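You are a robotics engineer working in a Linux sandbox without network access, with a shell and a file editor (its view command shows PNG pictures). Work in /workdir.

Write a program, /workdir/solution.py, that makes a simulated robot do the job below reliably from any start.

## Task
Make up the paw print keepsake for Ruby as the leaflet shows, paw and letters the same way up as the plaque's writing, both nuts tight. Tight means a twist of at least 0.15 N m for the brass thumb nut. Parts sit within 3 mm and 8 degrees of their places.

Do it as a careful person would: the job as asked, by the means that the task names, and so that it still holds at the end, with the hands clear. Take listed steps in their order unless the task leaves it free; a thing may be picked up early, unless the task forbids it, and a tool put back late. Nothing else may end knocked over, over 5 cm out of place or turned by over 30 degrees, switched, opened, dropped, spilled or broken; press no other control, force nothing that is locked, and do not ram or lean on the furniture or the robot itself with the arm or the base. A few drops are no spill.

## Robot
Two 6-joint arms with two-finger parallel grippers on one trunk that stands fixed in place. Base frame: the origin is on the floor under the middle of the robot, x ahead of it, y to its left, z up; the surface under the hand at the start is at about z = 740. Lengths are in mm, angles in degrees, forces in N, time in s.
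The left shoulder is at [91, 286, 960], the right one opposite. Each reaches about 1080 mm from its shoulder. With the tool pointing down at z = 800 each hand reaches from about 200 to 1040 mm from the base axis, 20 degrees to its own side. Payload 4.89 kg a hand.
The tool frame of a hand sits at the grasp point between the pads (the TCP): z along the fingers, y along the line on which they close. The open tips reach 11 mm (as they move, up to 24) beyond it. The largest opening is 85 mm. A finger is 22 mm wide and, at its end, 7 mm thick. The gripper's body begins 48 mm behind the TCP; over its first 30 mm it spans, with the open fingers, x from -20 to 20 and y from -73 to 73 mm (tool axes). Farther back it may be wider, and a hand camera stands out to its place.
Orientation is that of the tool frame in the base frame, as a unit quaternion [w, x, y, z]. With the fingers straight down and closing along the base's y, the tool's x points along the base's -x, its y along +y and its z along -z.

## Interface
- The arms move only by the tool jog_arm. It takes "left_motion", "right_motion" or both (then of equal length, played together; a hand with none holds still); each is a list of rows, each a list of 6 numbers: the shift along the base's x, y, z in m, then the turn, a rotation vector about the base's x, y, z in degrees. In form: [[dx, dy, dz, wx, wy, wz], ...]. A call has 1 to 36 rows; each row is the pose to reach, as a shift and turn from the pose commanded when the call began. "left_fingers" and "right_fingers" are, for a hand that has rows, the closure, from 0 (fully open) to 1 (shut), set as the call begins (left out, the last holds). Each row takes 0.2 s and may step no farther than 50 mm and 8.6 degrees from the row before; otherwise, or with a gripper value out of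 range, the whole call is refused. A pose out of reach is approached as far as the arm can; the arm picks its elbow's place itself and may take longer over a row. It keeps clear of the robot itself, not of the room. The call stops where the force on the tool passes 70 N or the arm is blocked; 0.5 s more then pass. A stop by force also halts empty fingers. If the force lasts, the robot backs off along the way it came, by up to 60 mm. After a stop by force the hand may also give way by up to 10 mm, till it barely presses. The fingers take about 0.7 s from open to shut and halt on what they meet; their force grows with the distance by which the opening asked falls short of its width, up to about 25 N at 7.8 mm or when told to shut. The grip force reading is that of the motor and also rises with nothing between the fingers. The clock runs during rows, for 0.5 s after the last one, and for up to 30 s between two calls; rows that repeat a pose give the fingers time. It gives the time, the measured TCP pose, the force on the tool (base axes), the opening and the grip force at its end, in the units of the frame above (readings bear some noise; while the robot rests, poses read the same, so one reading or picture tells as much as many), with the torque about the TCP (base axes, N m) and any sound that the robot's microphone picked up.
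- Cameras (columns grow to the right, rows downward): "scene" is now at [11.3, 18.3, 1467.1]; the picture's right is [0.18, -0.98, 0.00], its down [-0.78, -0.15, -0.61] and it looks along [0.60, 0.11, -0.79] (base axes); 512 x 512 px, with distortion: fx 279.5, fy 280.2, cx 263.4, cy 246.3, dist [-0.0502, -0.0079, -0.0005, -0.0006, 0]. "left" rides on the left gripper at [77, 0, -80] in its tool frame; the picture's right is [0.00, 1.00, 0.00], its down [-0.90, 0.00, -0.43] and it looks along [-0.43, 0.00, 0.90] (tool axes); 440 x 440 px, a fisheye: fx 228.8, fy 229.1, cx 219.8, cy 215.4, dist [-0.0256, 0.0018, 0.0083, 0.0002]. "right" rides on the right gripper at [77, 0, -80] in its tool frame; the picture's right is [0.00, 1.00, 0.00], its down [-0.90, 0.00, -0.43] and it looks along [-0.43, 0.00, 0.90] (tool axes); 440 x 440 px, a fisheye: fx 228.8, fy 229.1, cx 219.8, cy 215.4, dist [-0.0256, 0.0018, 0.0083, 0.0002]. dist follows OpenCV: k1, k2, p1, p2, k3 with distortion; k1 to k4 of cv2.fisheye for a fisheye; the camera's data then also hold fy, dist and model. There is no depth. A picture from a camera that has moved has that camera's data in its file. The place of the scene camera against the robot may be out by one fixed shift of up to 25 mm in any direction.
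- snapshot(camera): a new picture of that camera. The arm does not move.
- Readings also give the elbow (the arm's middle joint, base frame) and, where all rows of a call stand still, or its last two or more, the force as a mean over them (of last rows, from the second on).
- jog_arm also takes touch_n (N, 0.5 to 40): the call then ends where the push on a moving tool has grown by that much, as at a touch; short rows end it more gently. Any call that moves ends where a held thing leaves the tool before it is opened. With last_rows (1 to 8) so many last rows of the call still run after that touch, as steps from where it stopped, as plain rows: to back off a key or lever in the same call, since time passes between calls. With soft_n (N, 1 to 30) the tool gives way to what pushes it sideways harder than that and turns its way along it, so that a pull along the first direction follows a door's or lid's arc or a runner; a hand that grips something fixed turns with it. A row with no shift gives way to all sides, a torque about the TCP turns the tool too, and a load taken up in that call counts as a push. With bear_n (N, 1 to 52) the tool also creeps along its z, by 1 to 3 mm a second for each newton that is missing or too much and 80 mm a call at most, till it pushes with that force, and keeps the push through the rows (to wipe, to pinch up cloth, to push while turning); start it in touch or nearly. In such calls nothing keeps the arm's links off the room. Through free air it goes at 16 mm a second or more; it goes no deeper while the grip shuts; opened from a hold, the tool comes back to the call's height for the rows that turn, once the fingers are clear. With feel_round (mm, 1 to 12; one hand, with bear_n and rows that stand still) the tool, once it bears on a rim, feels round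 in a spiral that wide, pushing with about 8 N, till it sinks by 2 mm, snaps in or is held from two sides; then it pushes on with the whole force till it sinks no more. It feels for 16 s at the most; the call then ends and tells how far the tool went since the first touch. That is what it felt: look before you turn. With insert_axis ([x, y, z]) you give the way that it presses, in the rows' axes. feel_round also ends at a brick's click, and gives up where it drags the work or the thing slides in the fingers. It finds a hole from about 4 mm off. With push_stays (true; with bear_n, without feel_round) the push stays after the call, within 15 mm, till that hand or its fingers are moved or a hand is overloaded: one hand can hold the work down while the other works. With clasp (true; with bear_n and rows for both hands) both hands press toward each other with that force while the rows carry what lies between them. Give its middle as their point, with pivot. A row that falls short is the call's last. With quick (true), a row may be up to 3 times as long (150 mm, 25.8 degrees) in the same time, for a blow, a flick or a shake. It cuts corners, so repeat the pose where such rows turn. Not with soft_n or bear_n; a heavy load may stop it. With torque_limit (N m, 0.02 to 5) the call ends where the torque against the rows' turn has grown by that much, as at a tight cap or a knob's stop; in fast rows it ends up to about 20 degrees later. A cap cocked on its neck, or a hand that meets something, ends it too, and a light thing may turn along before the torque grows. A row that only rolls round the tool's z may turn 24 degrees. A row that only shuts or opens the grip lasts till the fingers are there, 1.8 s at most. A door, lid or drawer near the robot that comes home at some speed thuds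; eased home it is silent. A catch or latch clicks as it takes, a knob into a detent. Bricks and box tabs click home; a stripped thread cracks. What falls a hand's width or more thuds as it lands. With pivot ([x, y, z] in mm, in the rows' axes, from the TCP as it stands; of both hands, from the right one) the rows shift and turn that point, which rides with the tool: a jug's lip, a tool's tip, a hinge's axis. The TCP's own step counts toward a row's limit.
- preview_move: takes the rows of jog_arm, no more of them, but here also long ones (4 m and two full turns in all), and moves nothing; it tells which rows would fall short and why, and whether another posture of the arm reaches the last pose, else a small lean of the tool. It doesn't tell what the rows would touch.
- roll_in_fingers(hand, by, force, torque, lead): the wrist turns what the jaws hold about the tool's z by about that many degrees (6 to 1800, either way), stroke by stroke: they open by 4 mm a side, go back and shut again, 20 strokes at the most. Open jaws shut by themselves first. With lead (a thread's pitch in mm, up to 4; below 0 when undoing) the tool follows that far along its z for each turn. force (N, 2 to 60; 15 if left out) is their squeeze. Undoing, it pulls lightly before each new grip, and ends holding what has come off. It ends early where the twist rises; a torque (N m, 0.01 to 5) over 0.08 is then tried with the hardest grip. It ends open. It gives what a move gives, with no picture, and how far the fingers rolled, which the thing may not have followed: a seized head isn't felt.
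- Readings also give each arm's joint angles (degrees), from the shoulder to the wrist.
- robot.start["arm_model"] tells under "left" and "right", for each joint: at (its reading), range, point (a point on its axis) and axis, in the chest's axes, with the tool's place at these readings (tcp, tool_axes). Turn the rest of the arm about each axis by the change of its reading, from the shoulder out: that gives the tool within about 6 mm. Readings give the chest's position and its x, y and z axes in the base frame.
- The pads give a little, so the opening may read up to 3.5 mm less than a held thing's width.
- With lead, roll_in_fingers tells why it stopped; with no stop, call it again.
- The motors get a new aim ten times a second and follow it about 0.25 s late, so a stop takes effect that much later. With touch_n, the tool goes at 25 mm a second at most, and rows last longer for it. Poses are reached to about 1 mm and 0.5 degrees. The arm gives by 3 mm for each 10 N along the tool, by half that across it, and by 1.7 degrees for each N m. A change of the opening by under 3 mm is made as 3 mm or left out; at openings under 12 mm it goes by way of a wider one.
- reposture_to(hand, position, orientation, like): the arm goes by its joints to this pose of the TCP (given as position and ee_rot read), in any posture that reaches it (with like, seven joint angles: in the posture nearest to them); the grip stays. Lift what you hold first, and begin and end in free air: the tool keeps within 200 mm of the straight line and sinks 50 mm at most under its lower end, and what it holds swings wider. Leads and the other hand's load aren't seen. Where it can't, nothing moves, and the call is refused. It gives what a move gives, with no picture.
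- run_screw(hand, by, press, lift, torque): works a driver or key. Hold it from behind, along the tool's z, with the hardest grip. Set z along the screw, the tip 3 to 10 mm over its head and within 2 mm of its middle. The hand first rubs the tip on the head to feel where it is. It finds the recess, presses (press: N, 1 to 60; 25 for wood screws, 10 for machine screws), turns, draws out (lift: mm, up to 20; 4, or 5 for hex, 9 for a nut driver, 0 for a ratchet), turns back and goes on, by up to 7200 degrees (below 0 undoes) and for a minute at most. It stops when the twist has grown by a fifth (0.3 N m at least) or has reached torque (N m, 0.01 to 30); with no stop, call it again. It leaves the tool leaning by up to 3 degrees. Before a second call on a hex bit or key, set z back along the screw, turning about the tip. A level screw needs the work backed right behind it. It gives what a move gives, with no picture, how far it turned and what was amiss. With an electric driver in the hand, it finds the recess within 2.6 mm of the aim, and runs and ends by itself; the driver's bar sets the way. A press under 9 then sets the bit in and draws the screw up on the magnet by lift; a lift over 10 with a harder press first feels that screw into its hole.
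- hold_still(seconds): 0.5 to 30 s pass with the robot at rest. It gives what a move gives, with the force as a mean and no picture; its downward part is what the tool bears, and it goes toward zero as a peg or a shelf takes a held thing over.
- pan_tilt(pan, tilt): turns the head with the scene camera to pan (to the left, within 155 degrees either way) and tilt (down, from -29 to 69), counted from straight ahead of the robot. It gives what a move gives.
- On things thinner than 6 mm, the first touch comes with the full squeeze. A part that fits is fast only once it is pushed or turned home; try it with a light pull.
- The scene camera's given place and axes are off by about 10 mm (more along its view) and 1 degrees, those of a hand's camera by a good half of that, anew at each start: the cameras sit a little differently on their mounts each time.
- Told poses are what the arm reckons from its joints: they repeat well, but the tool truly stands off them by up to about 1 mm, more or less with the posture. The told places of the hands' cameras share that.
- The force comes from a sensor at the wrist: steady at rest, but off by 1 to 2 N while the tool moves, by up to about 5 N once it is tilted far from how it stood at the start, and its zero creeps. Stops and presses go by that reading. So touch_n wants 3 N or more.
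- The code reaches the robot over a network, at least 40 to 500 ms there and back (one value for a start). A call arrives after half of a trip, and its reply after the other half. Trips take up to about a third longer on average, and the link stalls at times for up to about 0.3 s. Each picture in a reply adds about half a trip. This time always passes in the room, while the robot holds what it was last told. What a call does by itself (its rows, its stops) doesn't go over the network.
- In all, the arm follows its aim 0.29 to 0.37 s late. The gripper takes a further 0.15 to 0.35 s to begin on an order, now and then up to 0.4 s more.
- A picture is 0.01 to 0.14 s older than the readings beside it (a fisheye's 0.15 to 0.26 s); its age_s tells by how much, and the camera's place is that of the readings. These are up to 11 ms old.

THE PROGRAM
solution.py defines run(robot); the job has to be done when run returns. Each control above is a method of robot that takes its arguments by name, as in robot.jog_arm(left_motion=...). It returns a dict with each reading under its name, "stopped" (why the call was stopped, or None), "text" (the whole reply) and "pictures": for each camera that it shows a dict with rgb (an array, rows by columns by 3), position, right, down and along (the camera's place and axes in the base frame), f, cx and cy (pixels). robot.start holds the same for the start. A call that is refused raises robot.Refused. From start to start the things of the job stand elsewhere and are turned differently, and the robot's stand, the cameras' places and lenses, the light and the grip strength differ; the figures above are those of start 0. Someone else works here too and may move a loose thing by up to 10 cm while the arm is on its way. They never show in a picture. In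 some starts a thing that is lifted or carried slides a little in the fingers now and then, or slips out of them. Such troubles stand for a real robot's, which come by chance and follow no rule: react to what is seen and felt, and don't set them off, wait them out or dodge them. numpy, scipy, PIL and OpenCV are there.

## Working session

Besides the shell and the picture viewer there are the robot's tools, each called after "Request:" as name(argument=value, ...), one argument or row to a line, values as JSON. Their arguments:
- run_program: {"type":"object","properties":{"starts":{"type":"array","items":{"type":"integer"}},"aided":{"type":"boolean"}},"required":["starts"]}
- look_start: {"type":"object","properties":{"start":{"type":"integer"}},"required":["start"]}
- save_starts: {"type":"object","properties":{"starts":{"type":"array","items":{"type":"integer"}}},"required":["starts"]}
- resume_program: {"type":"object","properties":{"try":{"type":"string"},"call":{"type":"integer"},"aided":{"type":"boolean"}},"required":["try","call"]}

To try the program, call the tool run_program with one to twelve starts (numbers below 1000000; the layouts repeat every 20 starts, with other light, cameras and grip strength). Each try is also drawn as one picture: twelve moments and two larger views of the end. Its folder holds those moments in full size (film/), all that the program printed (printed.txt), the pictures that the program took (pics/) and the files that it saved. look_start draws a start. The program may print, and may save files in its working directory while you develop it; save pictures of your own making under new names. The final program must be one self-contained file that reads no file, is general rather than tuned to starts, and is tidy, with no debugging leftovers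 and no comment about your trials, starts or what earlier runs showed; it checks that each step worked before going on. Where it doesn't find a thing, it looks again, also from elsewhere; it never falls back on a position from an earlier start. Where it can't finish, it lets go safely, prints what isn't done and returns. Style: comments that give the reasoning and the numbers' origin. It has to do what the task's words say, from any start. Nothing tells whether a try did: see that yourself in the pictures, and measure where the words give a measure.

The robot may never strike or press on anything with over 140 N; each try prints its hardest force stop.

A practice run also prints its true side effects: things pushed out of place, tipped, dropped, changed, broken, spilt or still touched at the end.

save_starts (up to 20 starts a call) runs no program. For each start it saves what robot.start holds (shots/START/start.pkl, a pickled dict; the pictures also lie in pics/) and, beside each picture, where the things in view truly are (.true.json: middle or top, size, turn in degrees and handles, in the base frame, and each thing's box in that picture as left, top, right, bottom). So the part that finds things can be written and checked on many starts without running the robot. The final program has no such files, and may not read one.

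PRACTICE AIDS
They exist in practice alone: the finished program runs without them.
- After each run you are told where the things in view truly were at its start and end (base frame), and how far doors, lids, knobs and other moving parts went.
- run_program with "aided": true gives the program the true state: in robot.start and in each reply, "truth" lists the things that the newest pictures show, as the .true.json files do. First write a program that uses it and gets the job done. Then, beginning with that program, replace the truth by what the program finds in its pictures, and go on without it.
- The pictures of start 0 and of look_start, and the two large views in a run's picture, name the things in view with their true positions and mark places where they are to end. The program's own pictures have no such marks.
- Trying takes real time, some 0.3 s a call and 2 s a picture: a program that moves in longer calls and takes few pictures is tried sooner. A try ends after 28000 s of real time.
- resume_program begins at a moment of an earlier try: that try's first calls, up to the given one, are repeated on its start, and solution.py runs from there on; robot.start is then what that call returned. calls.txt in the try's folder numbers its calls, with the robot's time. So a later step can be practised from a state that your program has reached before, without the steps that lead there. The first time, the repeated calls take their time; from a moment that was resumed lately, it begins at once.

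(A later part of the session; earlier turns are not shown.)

```bash
cd /workdir; mkdir -p dev; cat > dev/base.py <<'EOF'
import numpy as np, cv2, pickle, time
from scipy.spatial.transform import Rotation as Rot

def rot_of(q): return Rot.from_quat([q[1],q[2],q[3],q[0]])
def quat_of(R):
    x,y,z,w=R.as_quat(); return [float(w),float(x),float(y),float(z)]
DOWN=Rot.from_quat([0,1,0,0])
def down(yaw=0.,pitch=0.):
    # pitch>0: fingers lean toward the hand's forward
    return Rot.from_euler('z',yaw,degrees=True)*Rot.from_euler('y',-pitch,degrees=True)*DOWN
class B:
    def __init__(s,robot):
        s.r=robot; s.last=robot.start; s.n=0; s.log=[]
    def pos(s,h): return np.array(s.last[h+'_position'],float)
    def rot(s,h): return rot_of(s.last[h+'_ee_rot'])
    def rows(s,h,p,R,step=45,turn=8,n=None):
        d=np.array(p,float)-s.pos(h); w=(R*s.rot(h).inv()).as_rotvec(degrees=True)
        n=n or max(1,int(np.ceil(max(np.linalg.norm(d)/step,np.linalg.norm(w)/turn))))
        return [[*map(float,d*k/n/1000),*map(float,w*k/n)] for k in range(1,n+1)]
    def go(s,h,p,R=None,fingers=None,step=45,turn=8,hold=0,**kw):
        R=s.rot(h) if R is None else R
        rows=s.rows(h,p,R,step,turn); rows+= [rows[-1]]*hold
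        a={h+'_motion':rows,**kw}
        if fingers is not None: a[h+'_fingers']=fingers
        s.last=s.r.jog_arm(**a); s.show(h); return s.last
    def show(s,h):
        l=s.last
        print('t',l['t'],h,l[h+'_position'],np.round((s.rot(h)*DOWN.inv()).as_euler('zyx',degrees=True),1),'F',l[h+'_force'],'T',l[h+'_torque'],'gap',l[h+'_finger_gap'],l[h+'_gripper_force'],'stop',l['stopped'],list(l.get('pictures',{})))
    def snap(s,c,name=None):
        r=s.r.snapshot(camera=c); p=r['pictures'][c]
        s.log.append((name or str(s.n),c,p,{k:v for k,v in s.last.items() if k!='pictures'},r.get('truth'))); s.n+=1
        pickle.dump(s.log,open('log.pkl','wb'))
        return p
def things(rep,name): return [t for t in rep['truth'] if name in t['name']]
EOF
cat > dev/e1.py <<'EOF'
def run(robot):
    b=B(robot)
    print(type(robot.start['truth']), robot.start['truth'])
    pl=things(robot.start,'oak')[0]['centre']
    b.go('left',[860,170,960],down(0,35))
    print(b.last['text'])
    r=robot.snapshot(camera='left'); print(r.keys(), r['text'])
    b.snap('left','leaf0')
    b.go('left',[960,170,920],down(0,40)); b.snap('left','leaf1')
    b.go('left',[960,260,920],down(0,40)); b.snap('left','leaf2')
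    b.go('left',[960,60,920],down(0,40)); b.snap('left','leaf3')
    b.go('left',[850,162,900],down(0,-20)); b.snap('left','pl0')
    b.go('left',[850,162,850],down(0,0)); b.snap('left','pl1')
    b.go('left',[850,480,850],down(0,0)); b.snap('left','tray0')
    b.go('right',[850,-120,850],down(0,0)); b.snap('right','tray1')
    b.go('right',[900,-120,820],down(0,0)); b.snap('right','tray2')
EOF
cat dev/base.py dev/e1.py > solution.py
```

```text
(no output)
```

Request:
run_program(
  starts=[0],
  aided=true,
)

```text
start 0: the program ran to its end; ended at 17 s after 19 calls; force stops 0; side effects: none; picture: runs/002_start0/film.png
truly, at the start (base frame, mm): oak plaque middle [848.0, 162.0, 767.0], turned -7.0 degrees; paw cast middle [905.0, 520.0, 752.0], turned -90.0 degrees; red letter block middle [790.0, 420.0, 753.0], turned -82.0 degrees; yellow letter block middle [795.0, 542.0, 753.0], turned -96.0 degrees; green letter block middle [900.0, 422.0, 753.0], turned -100.0 degrees; blue letter block middle [820.0, 480.0, 753.0], turned -85.0 degrees; acrylic pane middle [901.0, -121.0, 758.0], turned -89.0 degrees; spacer sleeve middle [793.0, -27.0, 752.0], turned -89.0 degrees; spacer sleeve middle [794.0, -87.0, 752.0], turned -89.0 degrees; brass thumb nut middle [794.0, -152.0, 751.0], turned -89.0 degrees; brass thumb nut middle [795.0, -214.0, 751.0], turned -89.0 degrees; keepsake parts tray middle [839.0, -122.0, 747.0], turned -89.0 degrees; keepsake parts tray middle [850.0, 480.0, 746.0], turned -90.0 degrees
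truly, at the end (base frame, mm): oak plaque middle [848.0, 162.0, 767.0], turned -7.0 degrees; paw cast middle [905.0, 520.0, 752.0], turned -90.0 degrees; red letter block middle [790.0, 420.0, 753.0], turned -82.0 degrees; yellow letter block middle [795.0, 542.0, 753.0], turned -96.0 degrees; green letter block middle [900.0, 422.0, 753.0], turned -100.0 degrees; blue letter block middle [820.0, 480.0, 753.0], turned -85.0 degrees; acrylic pane middle [901.0, -121.0, 758.0], turned -89.0 degrees; spacer sleeve middle [793.0, -27.0, 752.0], turned -89.0 degrees; spacer sleeve middle [794.0, -87.0, 752.0], turned -89.0 degrees; brass thumb nut middle [794.0, -152.0, 751.0], turned -89.0 degrees; brass thumb nut middle [795.0, -214.0, 751.0], turned -89.0 degrees; keepsake parts tray middle [839.0, -122.0, 747.0], turned -89.0 degrees; keepsake parts tray middle [850.0, 480.0, 746.0], turned -90.0 degrees; keepsake leaflet middle [1120.0, 256.0, 873.0], turned -91.0 degrees; teal t-shirt middle [684.0, 796.0, 786.0], its own corners (two of the hem, then the upper outer ends) [[641.0, 697.0, 742.0], [660.0, 730.0, 741.0], [724.0, 699.0, 770.0], [710.0, 700.0, 744.0]], the middle of its top edge [706.0, 855.0, 819.0], 13% lying open
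'brass thumb nut', 'centre': [794.0, -152.0, 751.0], 'size': [27.0, 27.0, 14.0], 'yaw': -89.0, 'tilt': 0, 'foot_top_z': [744.0, 758.0]}, {'name': 'brass thumb nut', 'centre': [795.0, -214.0, 751.0], 'size': [27.0, 27.0, 14.0], 'yaw': -89.0, 'tilt': 0, 'foot_top_z': [744.0, 758.0]}, {'name': 'keepsake parts tray', 'centre': [839.0, -122.0, 747.0], 'size': [290.0, 240.0, 14.0], 'yaw': -89.0, 'tilt': 0, 'foot_top_z': [740.0, 754.0]}, {'name': 'keepsake parts tray', 'centre': [850.0, 480.0, 746.0], 'size': [220.0, 240.0, 12.0], 'yaw': -90.0, 'tilt': 0, 'foot_top_z': [740.0, 752.0]}]
t 2.5 left [859.1, 169.8, 960.5] [ -0.  -34.9   0.2] F [0.8, 0.7, -0.6] T [-0.11, 0.05, -0.07] gap 85.2 0.0 stop None []
t: 2.5
left_position: [859.1, 169.8, 960.5]
left_ee_rot: [0.3, 0.001, 0.954, 0.002]
left_force: [0.8, 0.7, -0.6]
left_torque: [-0.11, 0.05, -0.07]
left_finger_gap: 85.2
left_gripper_force: 0.0
left_joint angles: [9.9, 39.0, 0.0, 79.6, 153.0, 95.9, 8.0]
left_elbow: [322.0, 367.1, 1290.0]
right_position: [629.6, -239.6, 982.3]
right_ee_rot: [0.0, 0.0, 1.0, 0.0]
right_force: [0.3, 0.1, 0.1]
right_torque: [-0.02, 0.03, 0.01]
right_finger_gap: 85.2
right_gripper_force: 0.1
right_joint angles: [4.6, 16.1, 0.0, 95.5, 111.6, 90.0, 4.6]
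right_elbow: [176.8, -403.9, 1368.0]
left joints allow a turn about the tool's z of: [180.0, -160.0]
chest position: [0.2, -0.2, 960.1]
chest axes: [[1.0, -0.0001, 0.0], [0.0001, 1.0, 0.0], [0.0, 0.0, 1.0]]
head pan, tilt: [10.7, 52.5]
dict_keys(['stopped', 'text', 'taken', 'truth', 'pictures']) taken
t 4.2 left [960.7, 170.6, 918.9] [  0.  -39.9  -0.2] F [0.7, 0.6, -0.3] T [-0.1, 0.04, -0.06] gap 85.2 0.0 stop None []
t 5.4 left [959.3, 260.1, 920.1] [ -0.  -40.1  -0.4] F [2.3, -0.1, -1.5] T [-0.03, 0.11, -0.01] gap 85.2 0.0 stop None []
t 7.2 left [960.7, 59.3, 920.5] [  0.1 -39.9   0.3] F [1.2, 0.4, -1.1] T [-0.09, 0.05, -0.06] gap 85.2 0.0 stop None []
t 9.7 left [858.2, 153.7, 901.7] [-0.1 14.3  0. ] F [-0.7, 0.6, 0.6] T [-0.06, -0.12, 0.03] gap 85.2 0.0 stop None []
t 11.1 left [850.1, 162.4, 850.1] [-0.2  0.6  0.1] F [0.1, -0.2, 0.8] T [0.02, -0.01, 0.02] gap 85.2 0.0 stop None []
t 13.5 left [849.9, 479.6, 850.0] [-0.2 -0.2 -0.3] F [-0.7, 0.0, 0.2] T [0.02, -0.09, -0.01] gap 85.2 0.1 stop None []
t 15.8 right [849.5, -119.8, 849.6] [ 0.   0.1 -0.1] F [0.3, 0.2, -0.8] T [-0.03, 0.03, 0.0] gap 85.2 0.0 stop None []
t 17.0 right [899.6, -120.1, 820.1] [ 0.   0.1 -0. ] F [0.5, 0.1, 0.0] T [-0.02, 0.06, -0.01] gap 85.2 0.0 stop None []
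```

```bash
cd /workdir; ls runs/002_start0 runs/002_start0/*/; cat runs/002_start0/calls.txt; cat > dev/mont.py <<'EOF'
import sys,pickle,cv2,numpy as np
def mont(ims,cols,out,scale=1):
    ims=[cv2.resize(i,None,fx=scale,fy=scale,interpolation=cv2.INTER_CUBIC) for i in ims]
    h=max(i.shape[0] for i in ims); w=max(i.shape[1] for i in ims)
    ims=[np.pad(i,((0,h-i.shape[0]),(0,w-i.shape[1]),(0,0))) for i in ims]
    while len(ims)%cols: ims.append(ims[0]*0)
    g=np.vstack([np.hstack(ims[r:r+cols]) for r in range(0,len(ims),cols)])
    cv2.imwrite(out,g[...,::-1])
if __name__=='__main__':
    L=pickle.load(open(sys.argv[1]+'/log.pkl','rb'))
    scale=float(sys.argv[2]); cols=int(sys.argv[3]); names=sys.argv[4:]
    ims=[]
    for n,c,p,_,_ in L:
        if not names or n in names:
            im=np.ascontiguousarray(p['rgb'][::-1,::-1] if c!='scene' else p['rgb'])
            cv2.putText(im,n,(2,12),0,0.4,(255,255,0),1); ims.append(im)
    mont(ims,cols,'tmp/m.png',scale)
EOF
python3 dev/mont.py runs/002_start0 2 2 leaf0 leaf1 leaf2 leaf3; cp tmp/m.png tmp/m1.png;  python3 dev/mont.py runs/002_start0 2 2 pl0 pl1 tray0 tray1
```

```text
runs/002_start0:
calls.txt
film
film.png
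log.pkl
pics
printed.txt
solution.py

runs/002_start0/film/:
00_0s.png
01_0s.png
02_5s.png
03_5s.png
04_5s.png
05_11s.png
06_11s.png
07_17s.png
08_17s.png
09_17s.png
10_17s.png
11_17s.png

runs/002_start0/pics/:
000_left.json
000_left.png
000_right.json
000_right.png
000_scene.json
000_scene.png
002_left.json
002_left.png
003_left.json
003_left.png
005_left.json
005_left.png
008_left.json
008_left.png
010_left.json
010_left.png
012_left.json
012_left.png
015_left.json
015_left.png
017_left.json
017_left.png
019_right.json
019_right.png
022_right.json
022_right.png
1 2.5 s jog_arm
2 2.6 s snapshot
3 2.7 s snapshot
4 4.2 s jog_arm
5 4.2 s snapshot
6 5.4 s jog_arm
7 5.5 s snapshot
8 7.2 s jog_arm
9 7.3 s snapshot
10 9.7 s jog_arm
11 9.7 s snapshot
12 11.1 s jog_arm
13 11.1 s snapshot
14 13.5 s jog_arm
15 13.6 s snapshot
16 15.8 s jog_arm
17 15.8 s snapshot
18 17.0 s jog_arm
19 17.0 s snapshot
```

View /workdir/tmp/m1.png

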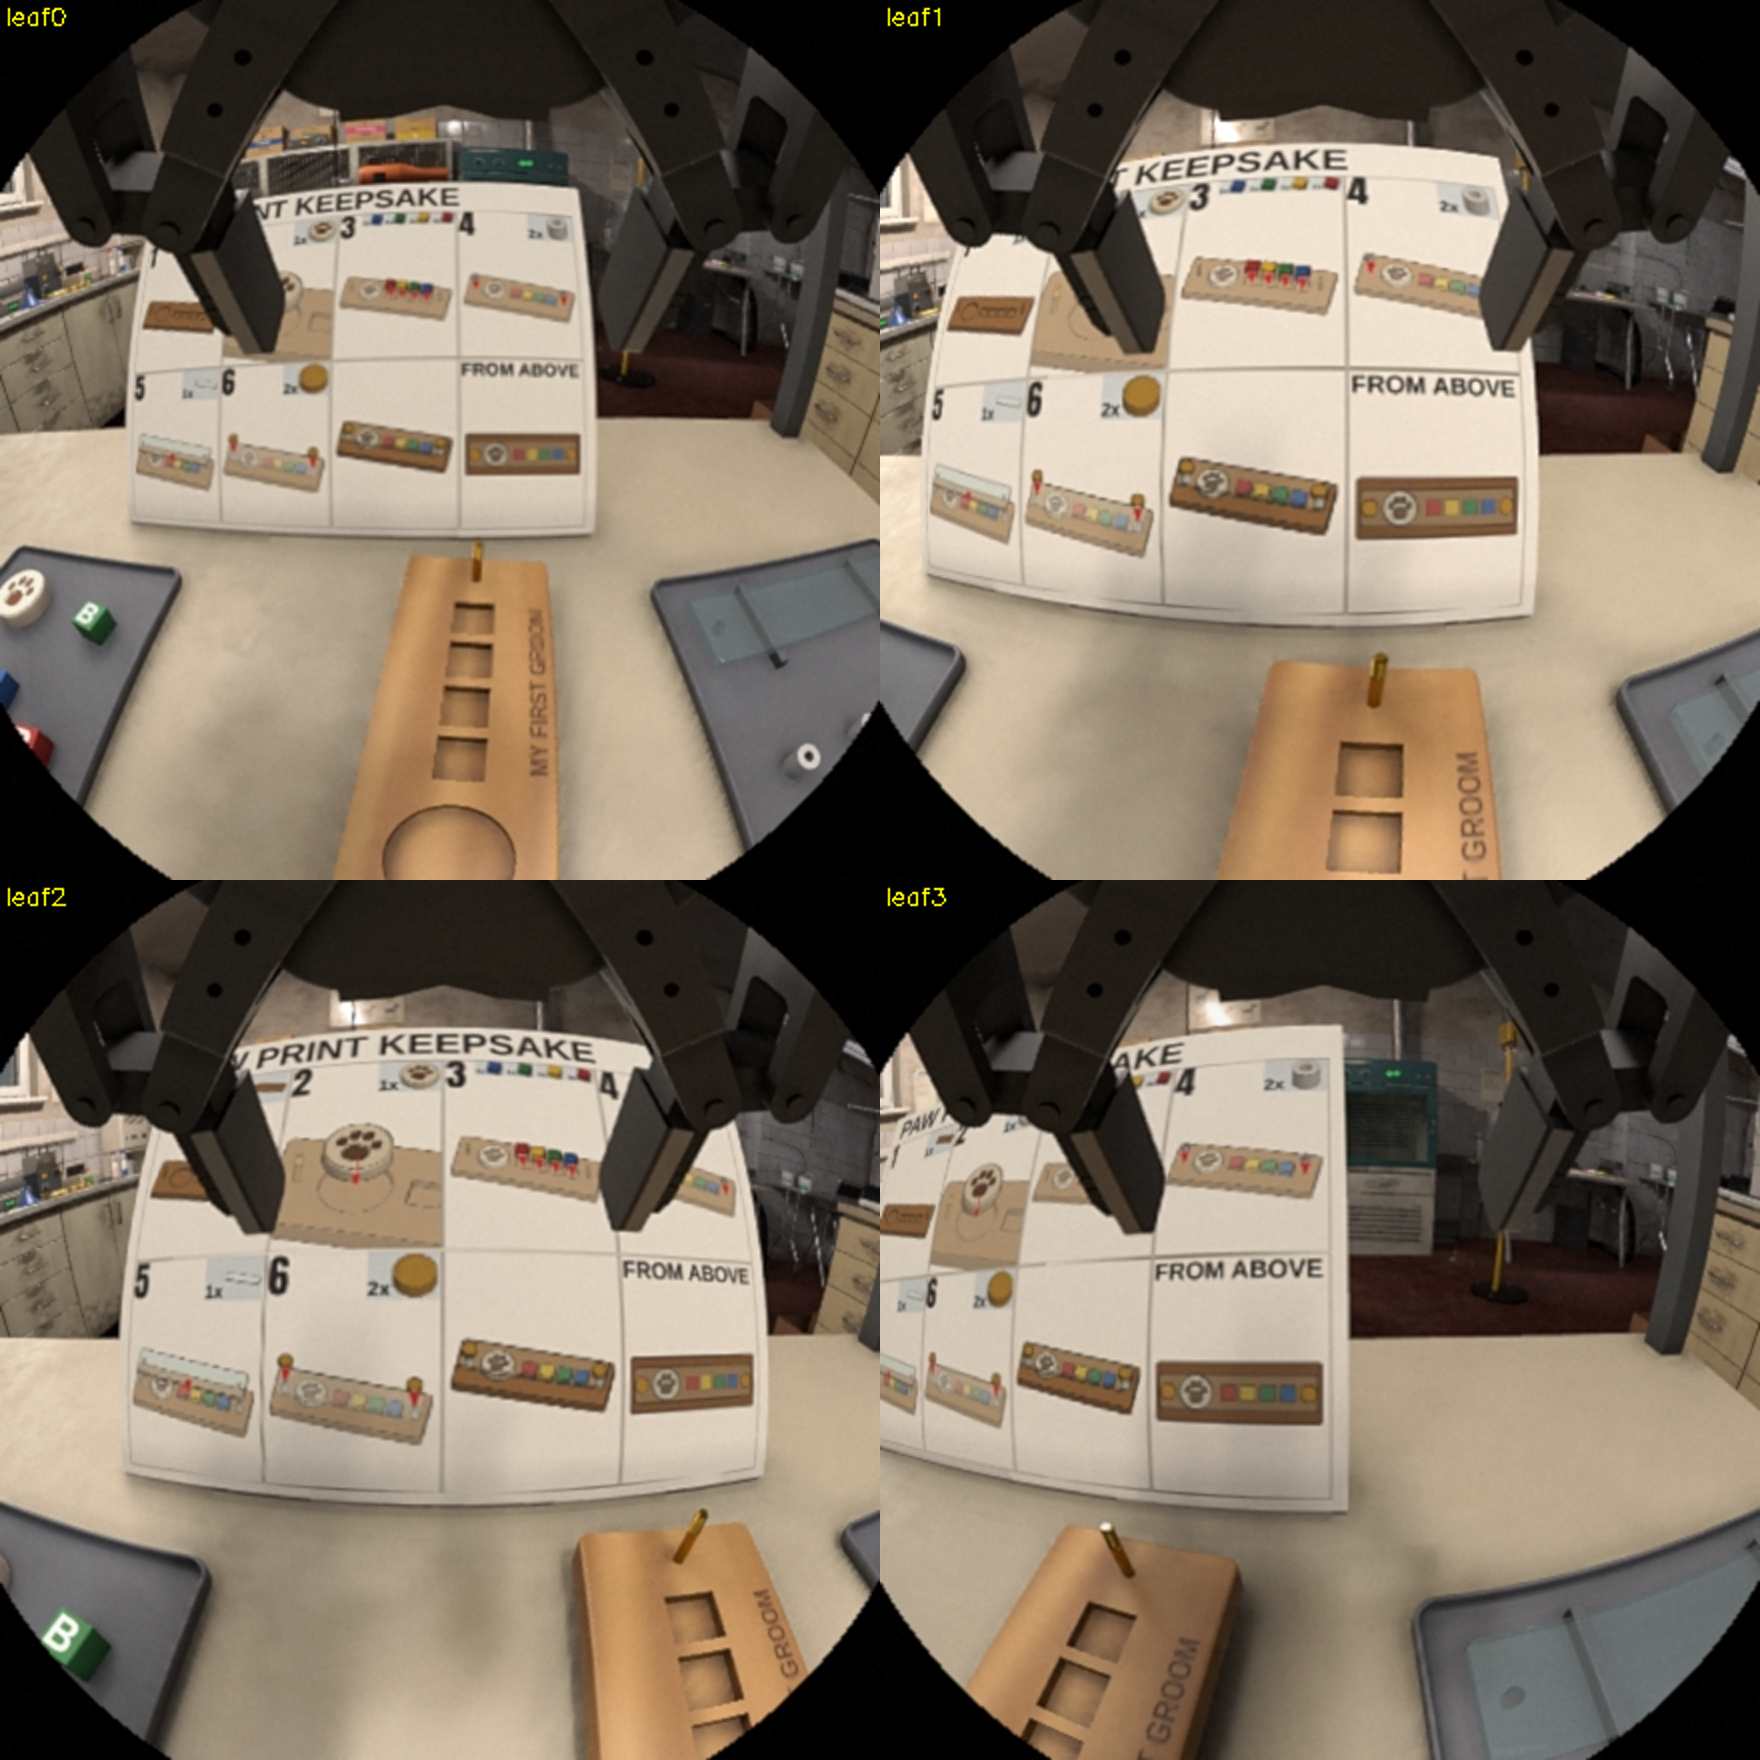

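View /workdir/tmp/m.png

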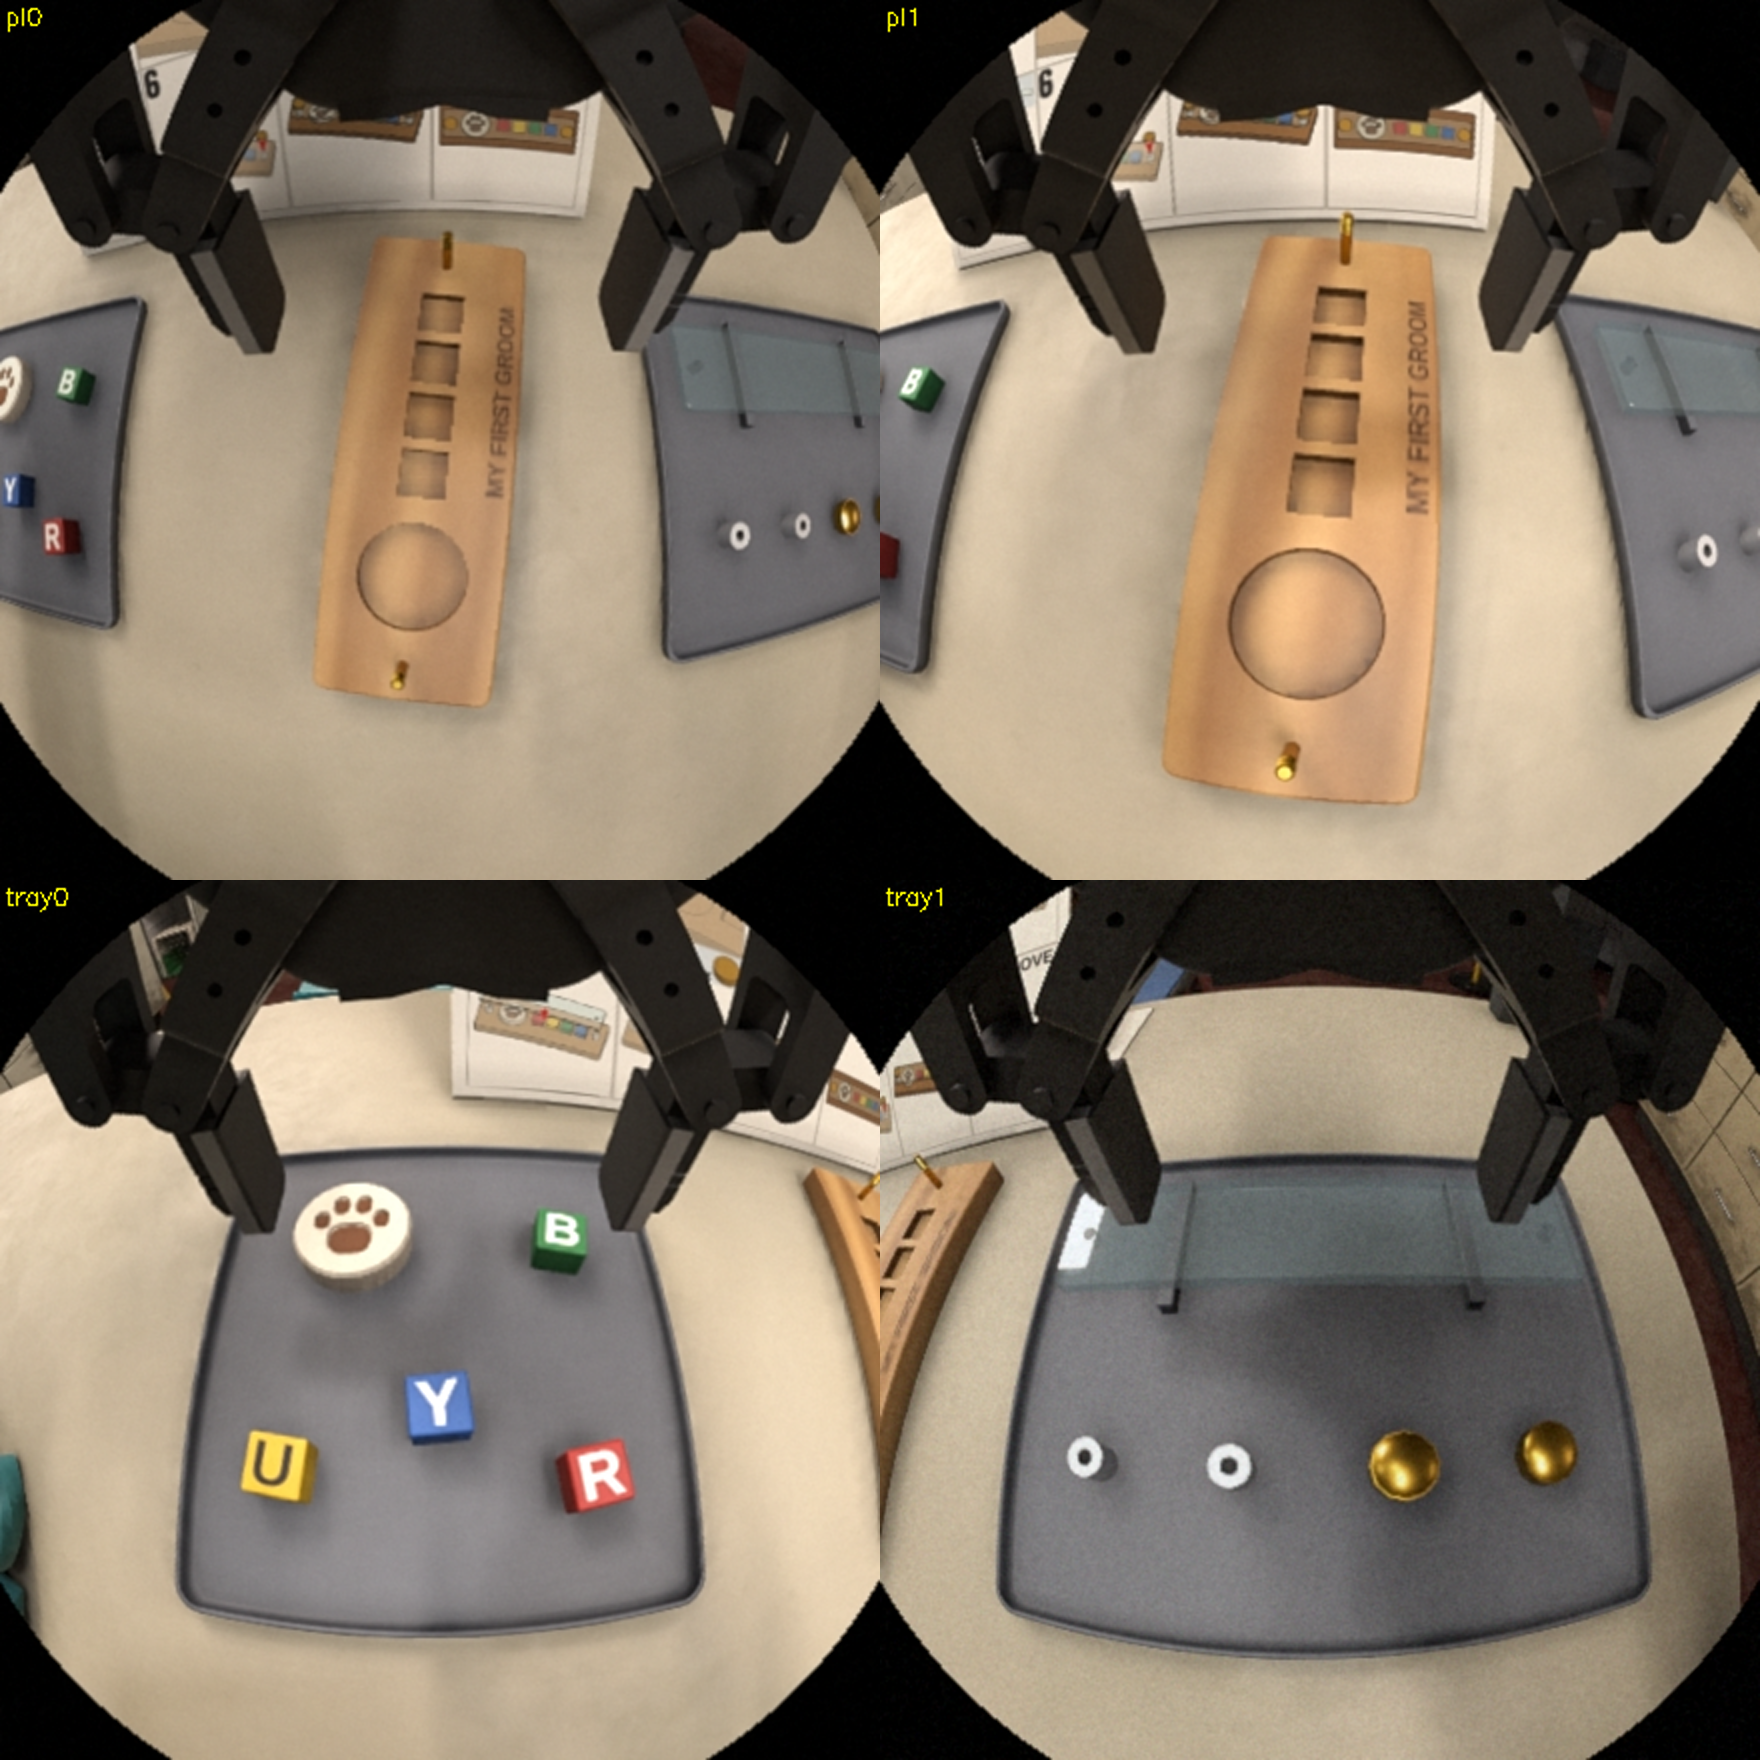

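```bash
cd /workdir; cat > dev/e2.py <<'EOF'
def run(robot):
    b=B(robot)
    pl=np.array(things(robot.start,'oak')[0]['centre'],float)
    for p,R in [([949,-86,765],down(90)),([949,-86,765],down(-90)),([949,-86,765],down(90,25)),([949,-86,850],down(90,25)),([949,-86,765],down(-90,-25)),([949,-86,765],down(90,15)),([925,-86,765],down(90))]:
        r=robot.preview_move(right_motion=b.rows('right',p,R)[-1:]); print(p,r)
    k=0
    for dx,dy,z,yaw,pitch in [(0,0,900,0,0),(0,0,850,0,0),(-40,0,850,0,0),(40,0,850,0,0),(0,70,830,0,0),(0,-70,830,0,0),(0,0,850,45,0),(0,0,850,90,0),(0,60,830,90,0),(0,0,850,135,0),(0,0,850,90,20),(0,0,850,0,20),(-40,0,850,0,-20),(0,0,850,-45,0),(0,0,850,-90,0),(0,-60,830,-90,0),(0,0,850,-90,20),(0,0,850,-135,0),(0,0,850,-170,0),(0,0,850,-90,0)]:
        b.go('left',[pl[0]+dx,pl[1]+dy,z],down(yaw,pitch),hold=2); b.snap('left','p%d'%k); k+=1
    b.go('left',[700,300,880],down(0,0),hold=2)
    for f in [0,0.25,0.5,0.7,0.85,1.0]:
        b.go('left',[700,300,880],down(0,0),fingers=f,hold=5); b.snap('left','f%g'%f)
    b.go('left',[700,300,790],down(0,0))
    b.go('left',[700,300,745],down(0,0),step=3,touch_n=4); print(b.last['text'])
    b.go('left',[700,300,850],down(0,0),fingers=0)
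    b.go('left',[700,300,775],down(0,0))
    b.go('left',[700,300,735],down(0,0),step=3,touch_n=4)
    b.go('left',[700,300,850],down(0,0),fingers=0)
    b.go('left',[850,380,850],down(0,0),hold=2); b.snap('left','t0')
    b.go('left',[800,380,800],down(0,0),hold=2); b.snap('left','t1')
    b.go('left',[905,420,800],down(0,0),hold=2); b.snap('left','t2')
    b.go('left',[905,420,850],down(90,0),hold=2); b.snap('left','t3')
    k=0
    for x,y,z,yaw,pitch in [(850,-240,900,0,0),(850,-240,830,0,0),(800,-180,800,0,0),(800,-300,800,0,0),(909,-130,800,0,0),(909,-350,800,0,0),(909,-240,830,90,0),(909,-240,830,90,25),(909,-240,830,0,0),(909,-240,830,-90,0),(800,-300,800,-90,0),(800,-300,830,0,0),(790,-300,800,0,60)]:
        b.go('right',[x,y,z],down(yaw,pitch),hold=2); b.snap('right','r%d'%k); k+=1
EOF
cat dev/base.py dev/e2.py > solution.py; time true
```

```text
real	0m0.000s
user	0m0.000s
sys	0m0.000s
```

Request:
run_program(
  starts=[1],
  aided=true,
)

```text
start 1: the program ran to its end; ended at 112 s after 100 calls; force stops 0; side effects: none; picture: runs/003_start1/film.png
truly, at the start (base frame, mm): oak plaque middle [826.0, 102.0, 767.0], turned -87.0 degrees; paw cast middle [905.0, 420.0, 752.0], turned -90.0 degrees; red letter block middle [790.0, 320.0, 753.0], turned -82.0 degrees; yellow letter block middle [795.0, 442.0, 753.0], turned -96.0 degrees; green letter block middle [900.0, 322.0, 753.0], turned -100.0 degrees; blue letter block middle [820.0, 380.0, 753.0], turned -85.0 degrees; acrylic pane middle [909.0, -241.0, 758.0], turned -88.0 degrees; spacer sleeve middle [799.0, -151.0, 752.0], turned -88.0 degrees; spacer sleeve middle [801.0, -211.0, 752.0], turned -88.0 degrees; brass thumb nut middle [804.0, -276.0,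 751.0], turned -88.0 degrees; brass thumb nut middle [806.0, -337.0, 751.0], turned -88.0 degrees; keepsake parts tray middle [847.0, -244.0, 747.0], turned -88.0 degrees; keepsake parts tray middle [850.0, 380.0, 746.0], turned -90.0 degrees
truly, at the end (base frame, mm): oak plaque middle [826.0, 102.0, 767.0], turned -87.0 degrees; paw cast middle [905.0, 420.0, 752.0], turned -90.0 degrees; red letter block middle [790.0, 320.0, 753.0], turned -82.0 degrees; yellow letter block middle [795.0, 442.0, 753.0], turned -96.0 degrees; green letter block middle [900.0, 322.0, 753.0], turned -100.0 degrees; blue letter block middle [820.0, 380.0, 753.0], turned -85.0 degrees; acrylic pane middle [909.0, -241.0, 758.0], turned -88.0 degrees; spacer sleeve middle [799.0, -151.0, 752.0], turned -88.0 degrees; spacer sleeve middle [801.0, -211.0, 752.0], turned -88.0 degrees; brass thumb nut middle [804.0, -276.0, 751.0], turned -88.0 degrees; brass thumb nut middle [806.0, -337.0, 751.0], turned -88.0 degrees; keepsake parts tray middle [847.0, -244.0, 747.0], turned -88.0 degrees; keepsake parts tray middle [850.0, 380.0, 746.0], turned -90.0 degrees; keepsake leaflet middle [1105.0, 115.0, 873.0], turned -92.0 degrees; teal t-shirt middle [684.0, 696.0, 786.0], its own corners (two of the hem, then the upper outer ends) [[641.0, 597.0, 742.0], [660.0, 630.0, 741.0], [724.0, 599.0, 770.0], [710.0, 600.0, 744.0]], the middle of its top edge [706.0, 755.0, 819.0], 13% lying open
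.3 0.3] F [0.1, 0.2, 0.2] T [-0.04, 0.0, 0.0] gap 85.1 0.0 stop None []
t 69.4 left [700.8, 299.6, 751.4] [-0.1  0.2 -0.2] F [0.0, -0.2, 1.0] T [-0.01, -0.02, 0.02] gap 85.1 0.1 stop stopped in row 11 (left hand): the force on the tool changed by as much as was asked; the commanded pose now lies on the row's line, as far along as the tool got []
t 70.6 left [699.3, 300.6, 849.7] [-0.1 -0.5 -0.1] F [-0.2, -0.7, 0.2] T [0.1, -0.03, -0.01] gap 85.1 0.1 stop None []
t 72.5 left [850.1, 379.5, 850.1] [0.2 0.2 0.2] F [-0.2, -0.4, 0.1] T [0.03, -0.03, 0.0] gap 85.1 0.1 stop None []
t 74.1 left [800.6, 380.1, 800.0] [-0.2 -0.1 -0.3] F [0.0, -0.6, 1.0] T [0.07, 0.01, 0.02] gap 85.1 0.1 stop None []
t 75.9 left [904.6, 419.9, 800.0] [-0.1 -0.   0.2] F [-0.2, -0.8, 0.2] T [0.1, -0.04, 0.0] gap 85.1 0.1 stop None []
t 79.5 left [904.7, 420.0, 850.0] [90.4  0.1  0.1] F [0.4, -0.8, -0.8] T [0.1, 0.07, -0.02] gap 85.1 0.1 stop None []
t 81.8 right [850.0, -239.9, 900.0] [ 0.   0.1 -0. ] F [-0.1, 0.0, 0.0] T [0.0, -0.03, 0.01] gap 85.1 0.1 stop None []
t 83.4 right [850.3, -240.0, 829.8] [ 0.  0. -0.] F [-0.3, 0.1, 0.3] T [-0.02, -0.04, 0.02] gap 85.1 0.1 stop None []
t 85.0 right [799.6, -180.1, 800.2] [ 0.  0. -0.] F [0.2, -0.3, 0.6] T [0.04, 0.02, -0.01] gap 85.1 0.1 stop None []
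t 86.8 right [800.2, -300.1, 800.2] [ 0.  0. -0.] F [-0.5, 0.1, 0.4] T [-0.01, -0.07, 0.01] gap 85.1 0.1 stop None []
t 88.9 right [909.0, -130.0, 799.8] [ 0.   0.1 -0. ] F [0.2, 0.1, -0.1] T [-0.02, 0.02, 0.01] gap 85.1 0.0 stop None []
t 91.1 right [908.9, -350.0, 800.2] [ 0.  0. -0.] F [-0.3, 0.4, 0.1] T [-0.06, -0.05, 0.0] gap 85.1 0.1 stop None []
t 94.7 right [909.0, -240.3, 829.6] [90.  -0.2 -0. ] F [-0.2, 0.1, 0.2] T [-0.01, -0.03, 0.0] gap 85.1 0.1 stop None []
t 96.7 right [909.1, -239.6, 830.4] [90.  -0.1 25.2] F [0.4, 0.9, -0.4] T [-0.08, 0.05, 0.0] gap 85.1 0.1 stop None []
t 100.2 right [908.6, -240.0, 830.0] [ 0.  -0.1 -0. ] F [-0.2, 0.3, 0.6] T [-0.03, -0.04, 0.01] gap 85.1 0.0 stop None []
t 103.8 right [908.9, -240.1, 830.0] [-89.9  -0.3  -0.2] F [-0.1, 0.3, 0.7] T [-0.04, -0.01, 0.01] gap 85.1 0.1 stop None []
t 105.6 right [800.5, -299.7, 800.0] [-89.8   0.1   0.4] F [-0.5, 0.3, 0.3] T [-0.03, -0.07, 0.02] gap 85.1 0.0 stop None []
t 109.2 right [800.1, -299.9, 829.7] [-0.3 -0.1 -0. ] F [0.5, 0.4, -0.5] T [-0.06, 0.07, -0.01] gap 85.1 0.0 stop None []
t 112.0 right [790.0, -300.7, 799.8] [ -0.4 -59.7  -0.5] F [0.4, 1.5, 1.8] T [-0.12, 0.19, -0.14] gap 85.1 0.1 stop None []
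```

```bash
cd /workdir; head -75 runs/003_start1/printed.txt | cut -c1-420 | grep -v '^right_\|^chest\|^head'; python3 dev/mont.py runs/003_start1 1.3 3 r1 r2 r3 r4 r5 r6 r7 r9 r12; cp tmp/m.png tmp/m1.png;  python3 dev/mont.py runs/003_start1 1.3 3 p1 p4 p5 p7 p14 f0.5 f0.7 f1 t2
```

```text
[949, -86, 765] {'stopped': None, 'text': 'right hand would fall short: row 1 (row 1: joint 3 at its end (1 is at the shoulder); short by 31.0 mm and 6.0 degrees; no clear posture reaches the last pose from here; it does with the tool turned by [0.0, -30.0, 0.0] degrees about the base axes)', 'right hand would fall short': 'row 1 (row 1: joint 3 at its end (1 is at the shoulder); short by 31.0 mm and 6.0 degrees; no 
[949, -86, 765] {'stopped': None, 'text': 'right hand would fall short: row 1 (row 1: joint 3 at its end (1 is at the shoulder); short by 31.0 mm and 6.0 degrees; no clear posture reaches the last pose from here; it does with the tool turned by [21.0, -21.0, 0.0] degrees about the base axes)', 'right hand would fall short': 'row 1 (row 1: joint 3 at its end (1 is at the shoulder); short by 31.0 mm and 6.0 degrees; no
[949, -86, 765] {'stopped': None, 'text': 'every row is in reach', 'every row is in reach': '', 'truth': [{'name': 'oak plaque', 'centre': [826.0, 102.0, 767.0], 'size': [270.0, 96.0, 53.0], 'yaw': -87.0, 'tilt': 0, 'foot_top_z': [740.0, 793.0]}, {'name': 'paw cast', 'centre': [905.0, 420.0, 752.0], 'size': [56.0, 56.0, 17.0], 'yaw': -90.0, 'tilt': 0, 'foot_top_z': [744.0, 761.0]}, {'name': 'red letter block', 'centr
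[949, -86, 850] {'stopped': None, 'text': 'every row is in reach', 'every row is in reach': '', 'truth': [{'name': 'oak plaque', 'centre': [826.0, 102.0, 767.0], 'size': [270.0, 96.0, 53.0], 'yaw': -87.0, 'tilt': 0, 'foot_top_z': [740.0, 793.0]}, {'name': 'paw cast', 'centre': [905.0, 420.0, 752.0], 'size': [56.0, 56.0, 17.0], 'yaw': -90.0, 'tilt': 0, 'foot_top_z': [744.0, 761.0]}, {'name': 'red letter block', 'centr
[949, -86, 765] {'stopped': None, 'text': 'every row is in reach', 'every row is in reach': '', 'truth': [{'name': 'oak plaque', 'centre': [826.0, 102.0, 767.0], 'size': [270.0, 96.0, 53.0], 'yaw': -87.0, 'tilt': 0, 'foot_top_z': [740.0, 793.0]}, {'name': 'paw cast', 'centre': [905.0, 420.0, 752.0], 'size': [56.0, 56.0, 17.0], 'yaw': -90.0, 'tilt': 0, 'foot_top_z': [744.0, 761.0]}, {'name': 'red letter block', 'centr
[949, -86, 765] {'stopped': None, 'text': 'every row is in reach', 'every row is in reach': '', 'truth': [{'name': 'oak plaque', 'centre': [826.0, 102.0, 767.0], 'size': [270.0, 96.0, 53.0], 'yaw': -87.0, 'tilt': 0, 'foot_top_z': [740.0, 793.0]}, {'name': 'paw cast', 'centre': [905.0, 420.0, 752.0], 'size': [56.0, 56.0, 17.0], 'yaw': -90.0, 'tilt': 0, 'foot_top_z': [744.0, 761.0]}, {'name': 'red letter block', 'centr
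[925, -86, 765] {'stopped': None, 'text': 'every row is in reach', 'every row is in reach': '', 'truth': [{'name': 'oak plaque', 'centre': [826.0, 102.0, 767.0], 'size': [270.0, 96.0, 53.0], 'yaw': -87.0, 'tilt': 0, 'foot_top_z': [740.0, 793.0]}, {'name': 'paw cast', 'centre': [905.0, 420.0, 752.0], 'size': [56.0, 56.0, 17.0], 'yaw': -90.0, 'tilt': 0, 'foot_top_z': [744.0, 761.0]}, {'name': 'red letter block', 'centr
t 3.1 left [825.5, 101.8, 899.8] [-0.1  0.  -0. ] F [-0.5, -0.2, 0.4] T [0.01, -0.06, 0.02] gap 85.1 0.1 stop None []
t 4.6 left [826.7, 102.7, 850.7] [-0.1 -0.1 -0. ] F [0.0, -0.7, -0.2] T [0.09, 0.01, 0.02] gap 85.1 0.0 stop None []
t 6.0 left [785.2, 101.8, 849.6] [ 0.5 -0.1  0. ] F [-0.3, -0.7, 0.5] T [0.09, -0.06, -0.01] gap 85.1 0.1 stop None []
t 7.5 left [866.1, 102.2, 849.6] [-0.1  0.5 -0.1] F [-0.3, -0.6, -0.4] T [0.06, -0.06, -0.02] gap 85.1 0.1 stop None []
t 9.1 left [826.1, 171.8, 830.2] [-0.1 -0.1 -0. ] F [0.6, -0.1, 0.3] T [0.01, 0.07, 0.0] gap 85.1 0.1 stop None []
t 11.1 left [826.0, 31.5, 829.6] [-0.2  0.  -0. ] F [-0.4, -0.5, 0.3] T [0.06, -0.04, -0.02] gap 85.1 0.1 stop None []
t 13.4 left [825.8, 102.7, 850.3] [45.3 -0.2  0.2] F [-0.2, -0.9, 0.4] T [0.12, -0.03, -0.01] gap 85.1 0.0 stop None []
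t 15.8 left [826.4, 101.7, 850.1] [89.9 -0.1 -0.2] F [-0.4, -0.7, -0.1] T [0.09, -0.06, 0.0] gap 85.1 0.1 stop None []
t 17.4 left [826.3, 162.0, 829.8] [89.9 -0.   0.2] F [0.7, -0.4, 0.3] T [0.05, 0.08, 0.0] gap 85.1 0.1 stop None []
t 19.7 left [825.8, 102.1, 849.7] [ 1.351e+02  0.000e+00 -1.000e-01] F [-0.5, -0.3, -0.2] T [0.04, -0.04, -0.01] gap 85.1 0.1 stop None []
t 22.3 left [825.7, 102.0, 850.5] [90.   0.1 20.1] F [-0.5, 0.3, 0.5] T [-0.09, -0.06, 0.0] gap 85.1 0.1 stop None []
t 25.9 left [826.2, 102.4, 850.1] [  0.2 -19.8   0. ] F [-0.6, -0.1, 0.2] T [-0.01, -0.08, 0.0] gap 85.1 0.2 stop None []
t 28.2 left [785.7, 101.6, 850.0] [ 0. 20. -0.] F [1.0, -0.2, -0.1] T [0.05, 0.12, -0.01] gap 85.1 0.2 stop None []
t 30.8 left [826.5, 101.7, 850.1] [-45.1   0.   -0.1] F [-1.2, -0.7, -0.6] T [0.06, -0.17, -0.01] gap 85.1 0.0 stop None []
t 33.1 left [825.7, 102.4, 850.3] [-90.2   0.2   0. ] F [0.5, -0.3, 0.2] T [0.03, 0.06, 0.01] gap 85.1 0.0 stop None []
t 34.7 left [826.3, 41.7, 829.7] [-89.7  -0.3   0.2] F [-0.2, -0.1, 0.9] T [0.0, -0.03, 0.01] gap 85.1 0.0 stop None []
t 36.5 left [825.6, 102.6, 850.0] [-90.3  -0.  -20.1] F [0.6, -1.2, 0.4] T [0.19, 0.06, -0.06] gap 85.1 0.1 stop None []
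t 39.0 left [826.7, 101.4, 849.6] [-1.348e+02  4.000e-01  1.000e-01] F [-0.4, 0.5, -0.5] T [-0.07, -0.06, 0.0] gap 85.1 0.0 stop None []
t 41.2 left [825.6, 102.0, 850.0] [-170.1   -0.    -0.2] F [0.1, -0.2, 0.1] T [0.02, 0.01, -0.01] gap 85.1 0.1 stop None []
t 44.6 left [825.7, 101.9, 850.1] [-90.2  -0.    0.2] F [-0.7, -0.4, 0.3] T [0.03, -0.11, -0.01] gap 85.1 0.0 stop None []
t 48.1 left [700.0, 299.5, 879.9] [ 0.5 -0.1  0.1] F [0.2, -0.4, 0.5] T [0.04, 0.02, -0.01] gap 85.1 0.1 stop None []
t 50.0 left [699.7, 300.6, 879.8] [-0.2 -0.   0.1] F [-0.2, -0.4, 0.4] T [0.07, -0.04, 0.0] gap 85.1 0.2 stop None []
t 52.0 left [700.9, 299.9, 880.8] [-0.2 -0.1 -0.5] F [0.0, -0.2, 0.8] T [0.02, 0.0, -0.02] gap 64.4 0.0 stop None []
t 53.9 left [699.9, 300.0, 879.5] [0.2 0.2 0.2] F [0.6, -0.2, 0.5] T [0.03, 0.08, 0.01] gap 42.3 0.0 stop None []
t 55.9 left [699.8, 300.2, 880.3] [-0.2  0.1 -0.3] F [0.7, -0.4, 0.0] T [0.04, 0.1, -0.02] gap 25.2 0.1 stop None []
t 58.0 left [699.9, 300.2, 880.3] [0.3 0.2 0.3] F [-0.4, -0.7, 0.9] T [0.09, -0.06, -0.01] gap 12.3 0.0 stop None []
t 59.9 left [700.0, 300.3, 879.4] [-0.2 -0.5 -0.1] F [-0.3, -0.3, 0.0] T [0.03, -0.04, 0.0] gap 0.0 16.4 stop None []
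t 61.1 left [699.6, 299.4, 790.5] [-0.3  0.  -0.2] F [-0.5, -0.8, 1.1] T [0.11, -0.08, 0.02] gap 0.0 17.2 stop None []
t 63.9 left [700.1, 299.6, 764.3] [0.3 0.  0.3] F [-0.1, -0.1, 1.4] T [-0.03, 0.02, 0.01] gap 0.0 16.0 stop stopped in row 11 (left hand): the force on the tool changed by as much as was asked; the commanded pose now lies on the row's line, as far along as the tool got []
t: 63.9
left_position: [700.1, 299.6, 764.3]
left_ee_rot: [0.0, -0.003, 1.0, 0.003]
left_force: [-0.1, -0.1, 1.4]
left_torque: [-0.03, 0.02, 0.01]
left_finger_gap: 0.0
left_gripper_force: 16.0
left_joint angles: [-1.1, 39.0, 0.0, 97.4, 136.4, 90.3, -0.9]
left_elbow: [327.9, 418.0, 1290.0]
left joints allow a turn about the tool's z of: [170.0, -170.0]
stopped in row 11 (left hand): the force on the tool changed by as much as was asked; the commanded pose now lies on the row's line, as far along as the tool got
t 65.6 left [699.9, 300.5, 849.8] [-0.2  0.  -0.2] F [0.1, -0.4, -0.2] T [0.04, 0.02, -0.02] gap 85.1 0.1 stop None []
t 66.7 left [699.6, 300.2, 775.4] [0.3 0.3 0.3] F [0.1, 0.2, 0.2] T [-0.04, 0.0, 0.0] gap 85.1 0.0 stop None []
t 69.4 left [700.8, 299.6, 751.4] [-0.1  0.2 -0.2] F [0.0, -0.2, 1.0] T [-0.01, -0.02, 0.02] gap 85.1 0.1 stop stopped in row 11 (left hand): the force on the tool changed by as much as was asked; the commanded pose now lies on the row's line, as far along as the tool got []
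t 70.6 left [699.3, 300.6, 849.7] [-0.1 -0.5 -0.1] F [-0.2, -0.7, 0.2] T [0.1, -0.03, -0.01] gap 85.1 0.1 stop None []
t 72.5 left [850.1, 379.5, 850.1] [0.2 0.2 0.2] F [-0.2, -0.4, 0.1] T [0.03, -0.03, 0.0] gap 85.1 0.1 stop None []
t 74.1 left [800.6, 380.1, 800.0] [-0.2 -0.1 -0.3] F [0.0, -0.6, 1.0] T [0.07, 0.01, 0.02] gap 85.1 0.1 stop None []
t 75.9 left [904.6, 419.9, 800.0] [-0.1 -0.   0.2] F [-0.2, -0.8, 0.2] T [0.1, -0.04, 0.0] gap 85.1 0.1 stop None []
t 79.5 left [904.7, 420.0, 850.0] [90.4  0.1  0.1] F [0.4, -0.8, -0.8] T [0.1, 0.07, -0.02] gap 85.1 0.1 stop None []
t 81.8 right [850.0, -239.9, 900.0] [ 0.   0.1 -0. ] F [-0.1, 0.0, 0.0] T [0.0, -0.03, 0.01] gap 85.1 0.1 stop None []
t 83.4 right [850.3, -240.0, 829.8] [ 0.  0. -0.] F [-0.3, 0.1, 0.3] T [-0.02, -0.04, 0.02] gap 85.1 0.1 stop None []
t 85.0 right [799.6, -180.1, 800.2] [ 0.  0. -0.] F [0.2, -0.3, 0.6] T [0.04, 0.02, -0.01] gap 85.1 0.1 stop None []
t 86.8 right [800.2, -300.1, 800.2] [ 0.  0. -0.] F [-0.5, 0.1, 0.4] T [-0.01, -0.07, 0.01] gap 85.1 0.1 stop None []
t 88.9 right [909.0, -130.0, 799.8] [ 0.   0.1 -0. ] F [0.2, 0.1, -0.1] T [-0.02, 0.02, 0.01] gap 85.1 0.0 stop None []
t 91.1 right [908.9, -350.0, 800.2] [ 0.  0. -0.] F [-0.3, 0.4, 0.1] T [-0.06, -0.05, 0.0] gap 85.1 0.1 stop None []
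t 94.7 right [909.0, -240.3, 829.6] [90.  -0.2 -0. ] F [-0.2, 0.1, 0.2] T [-0.01, -0.03, 0.0] gap 85.1 0.1 stop None []
t 96.7 right [909.1, -239.6, 830.4] [90.  -0.1 25.2] F [0.4, 0.9, -0.4] T [-0.08, 0.05, 0.0] gap 85.1 0.1 stop None []
t 100.2 right [908.6, -240.0, 830.0] [ 0.  -0.1 -0. ] F [-0.2, 0.3, 0.6] T [-0.03, -0.04, 0.01] gap 85.1 0.0 stop None []
```

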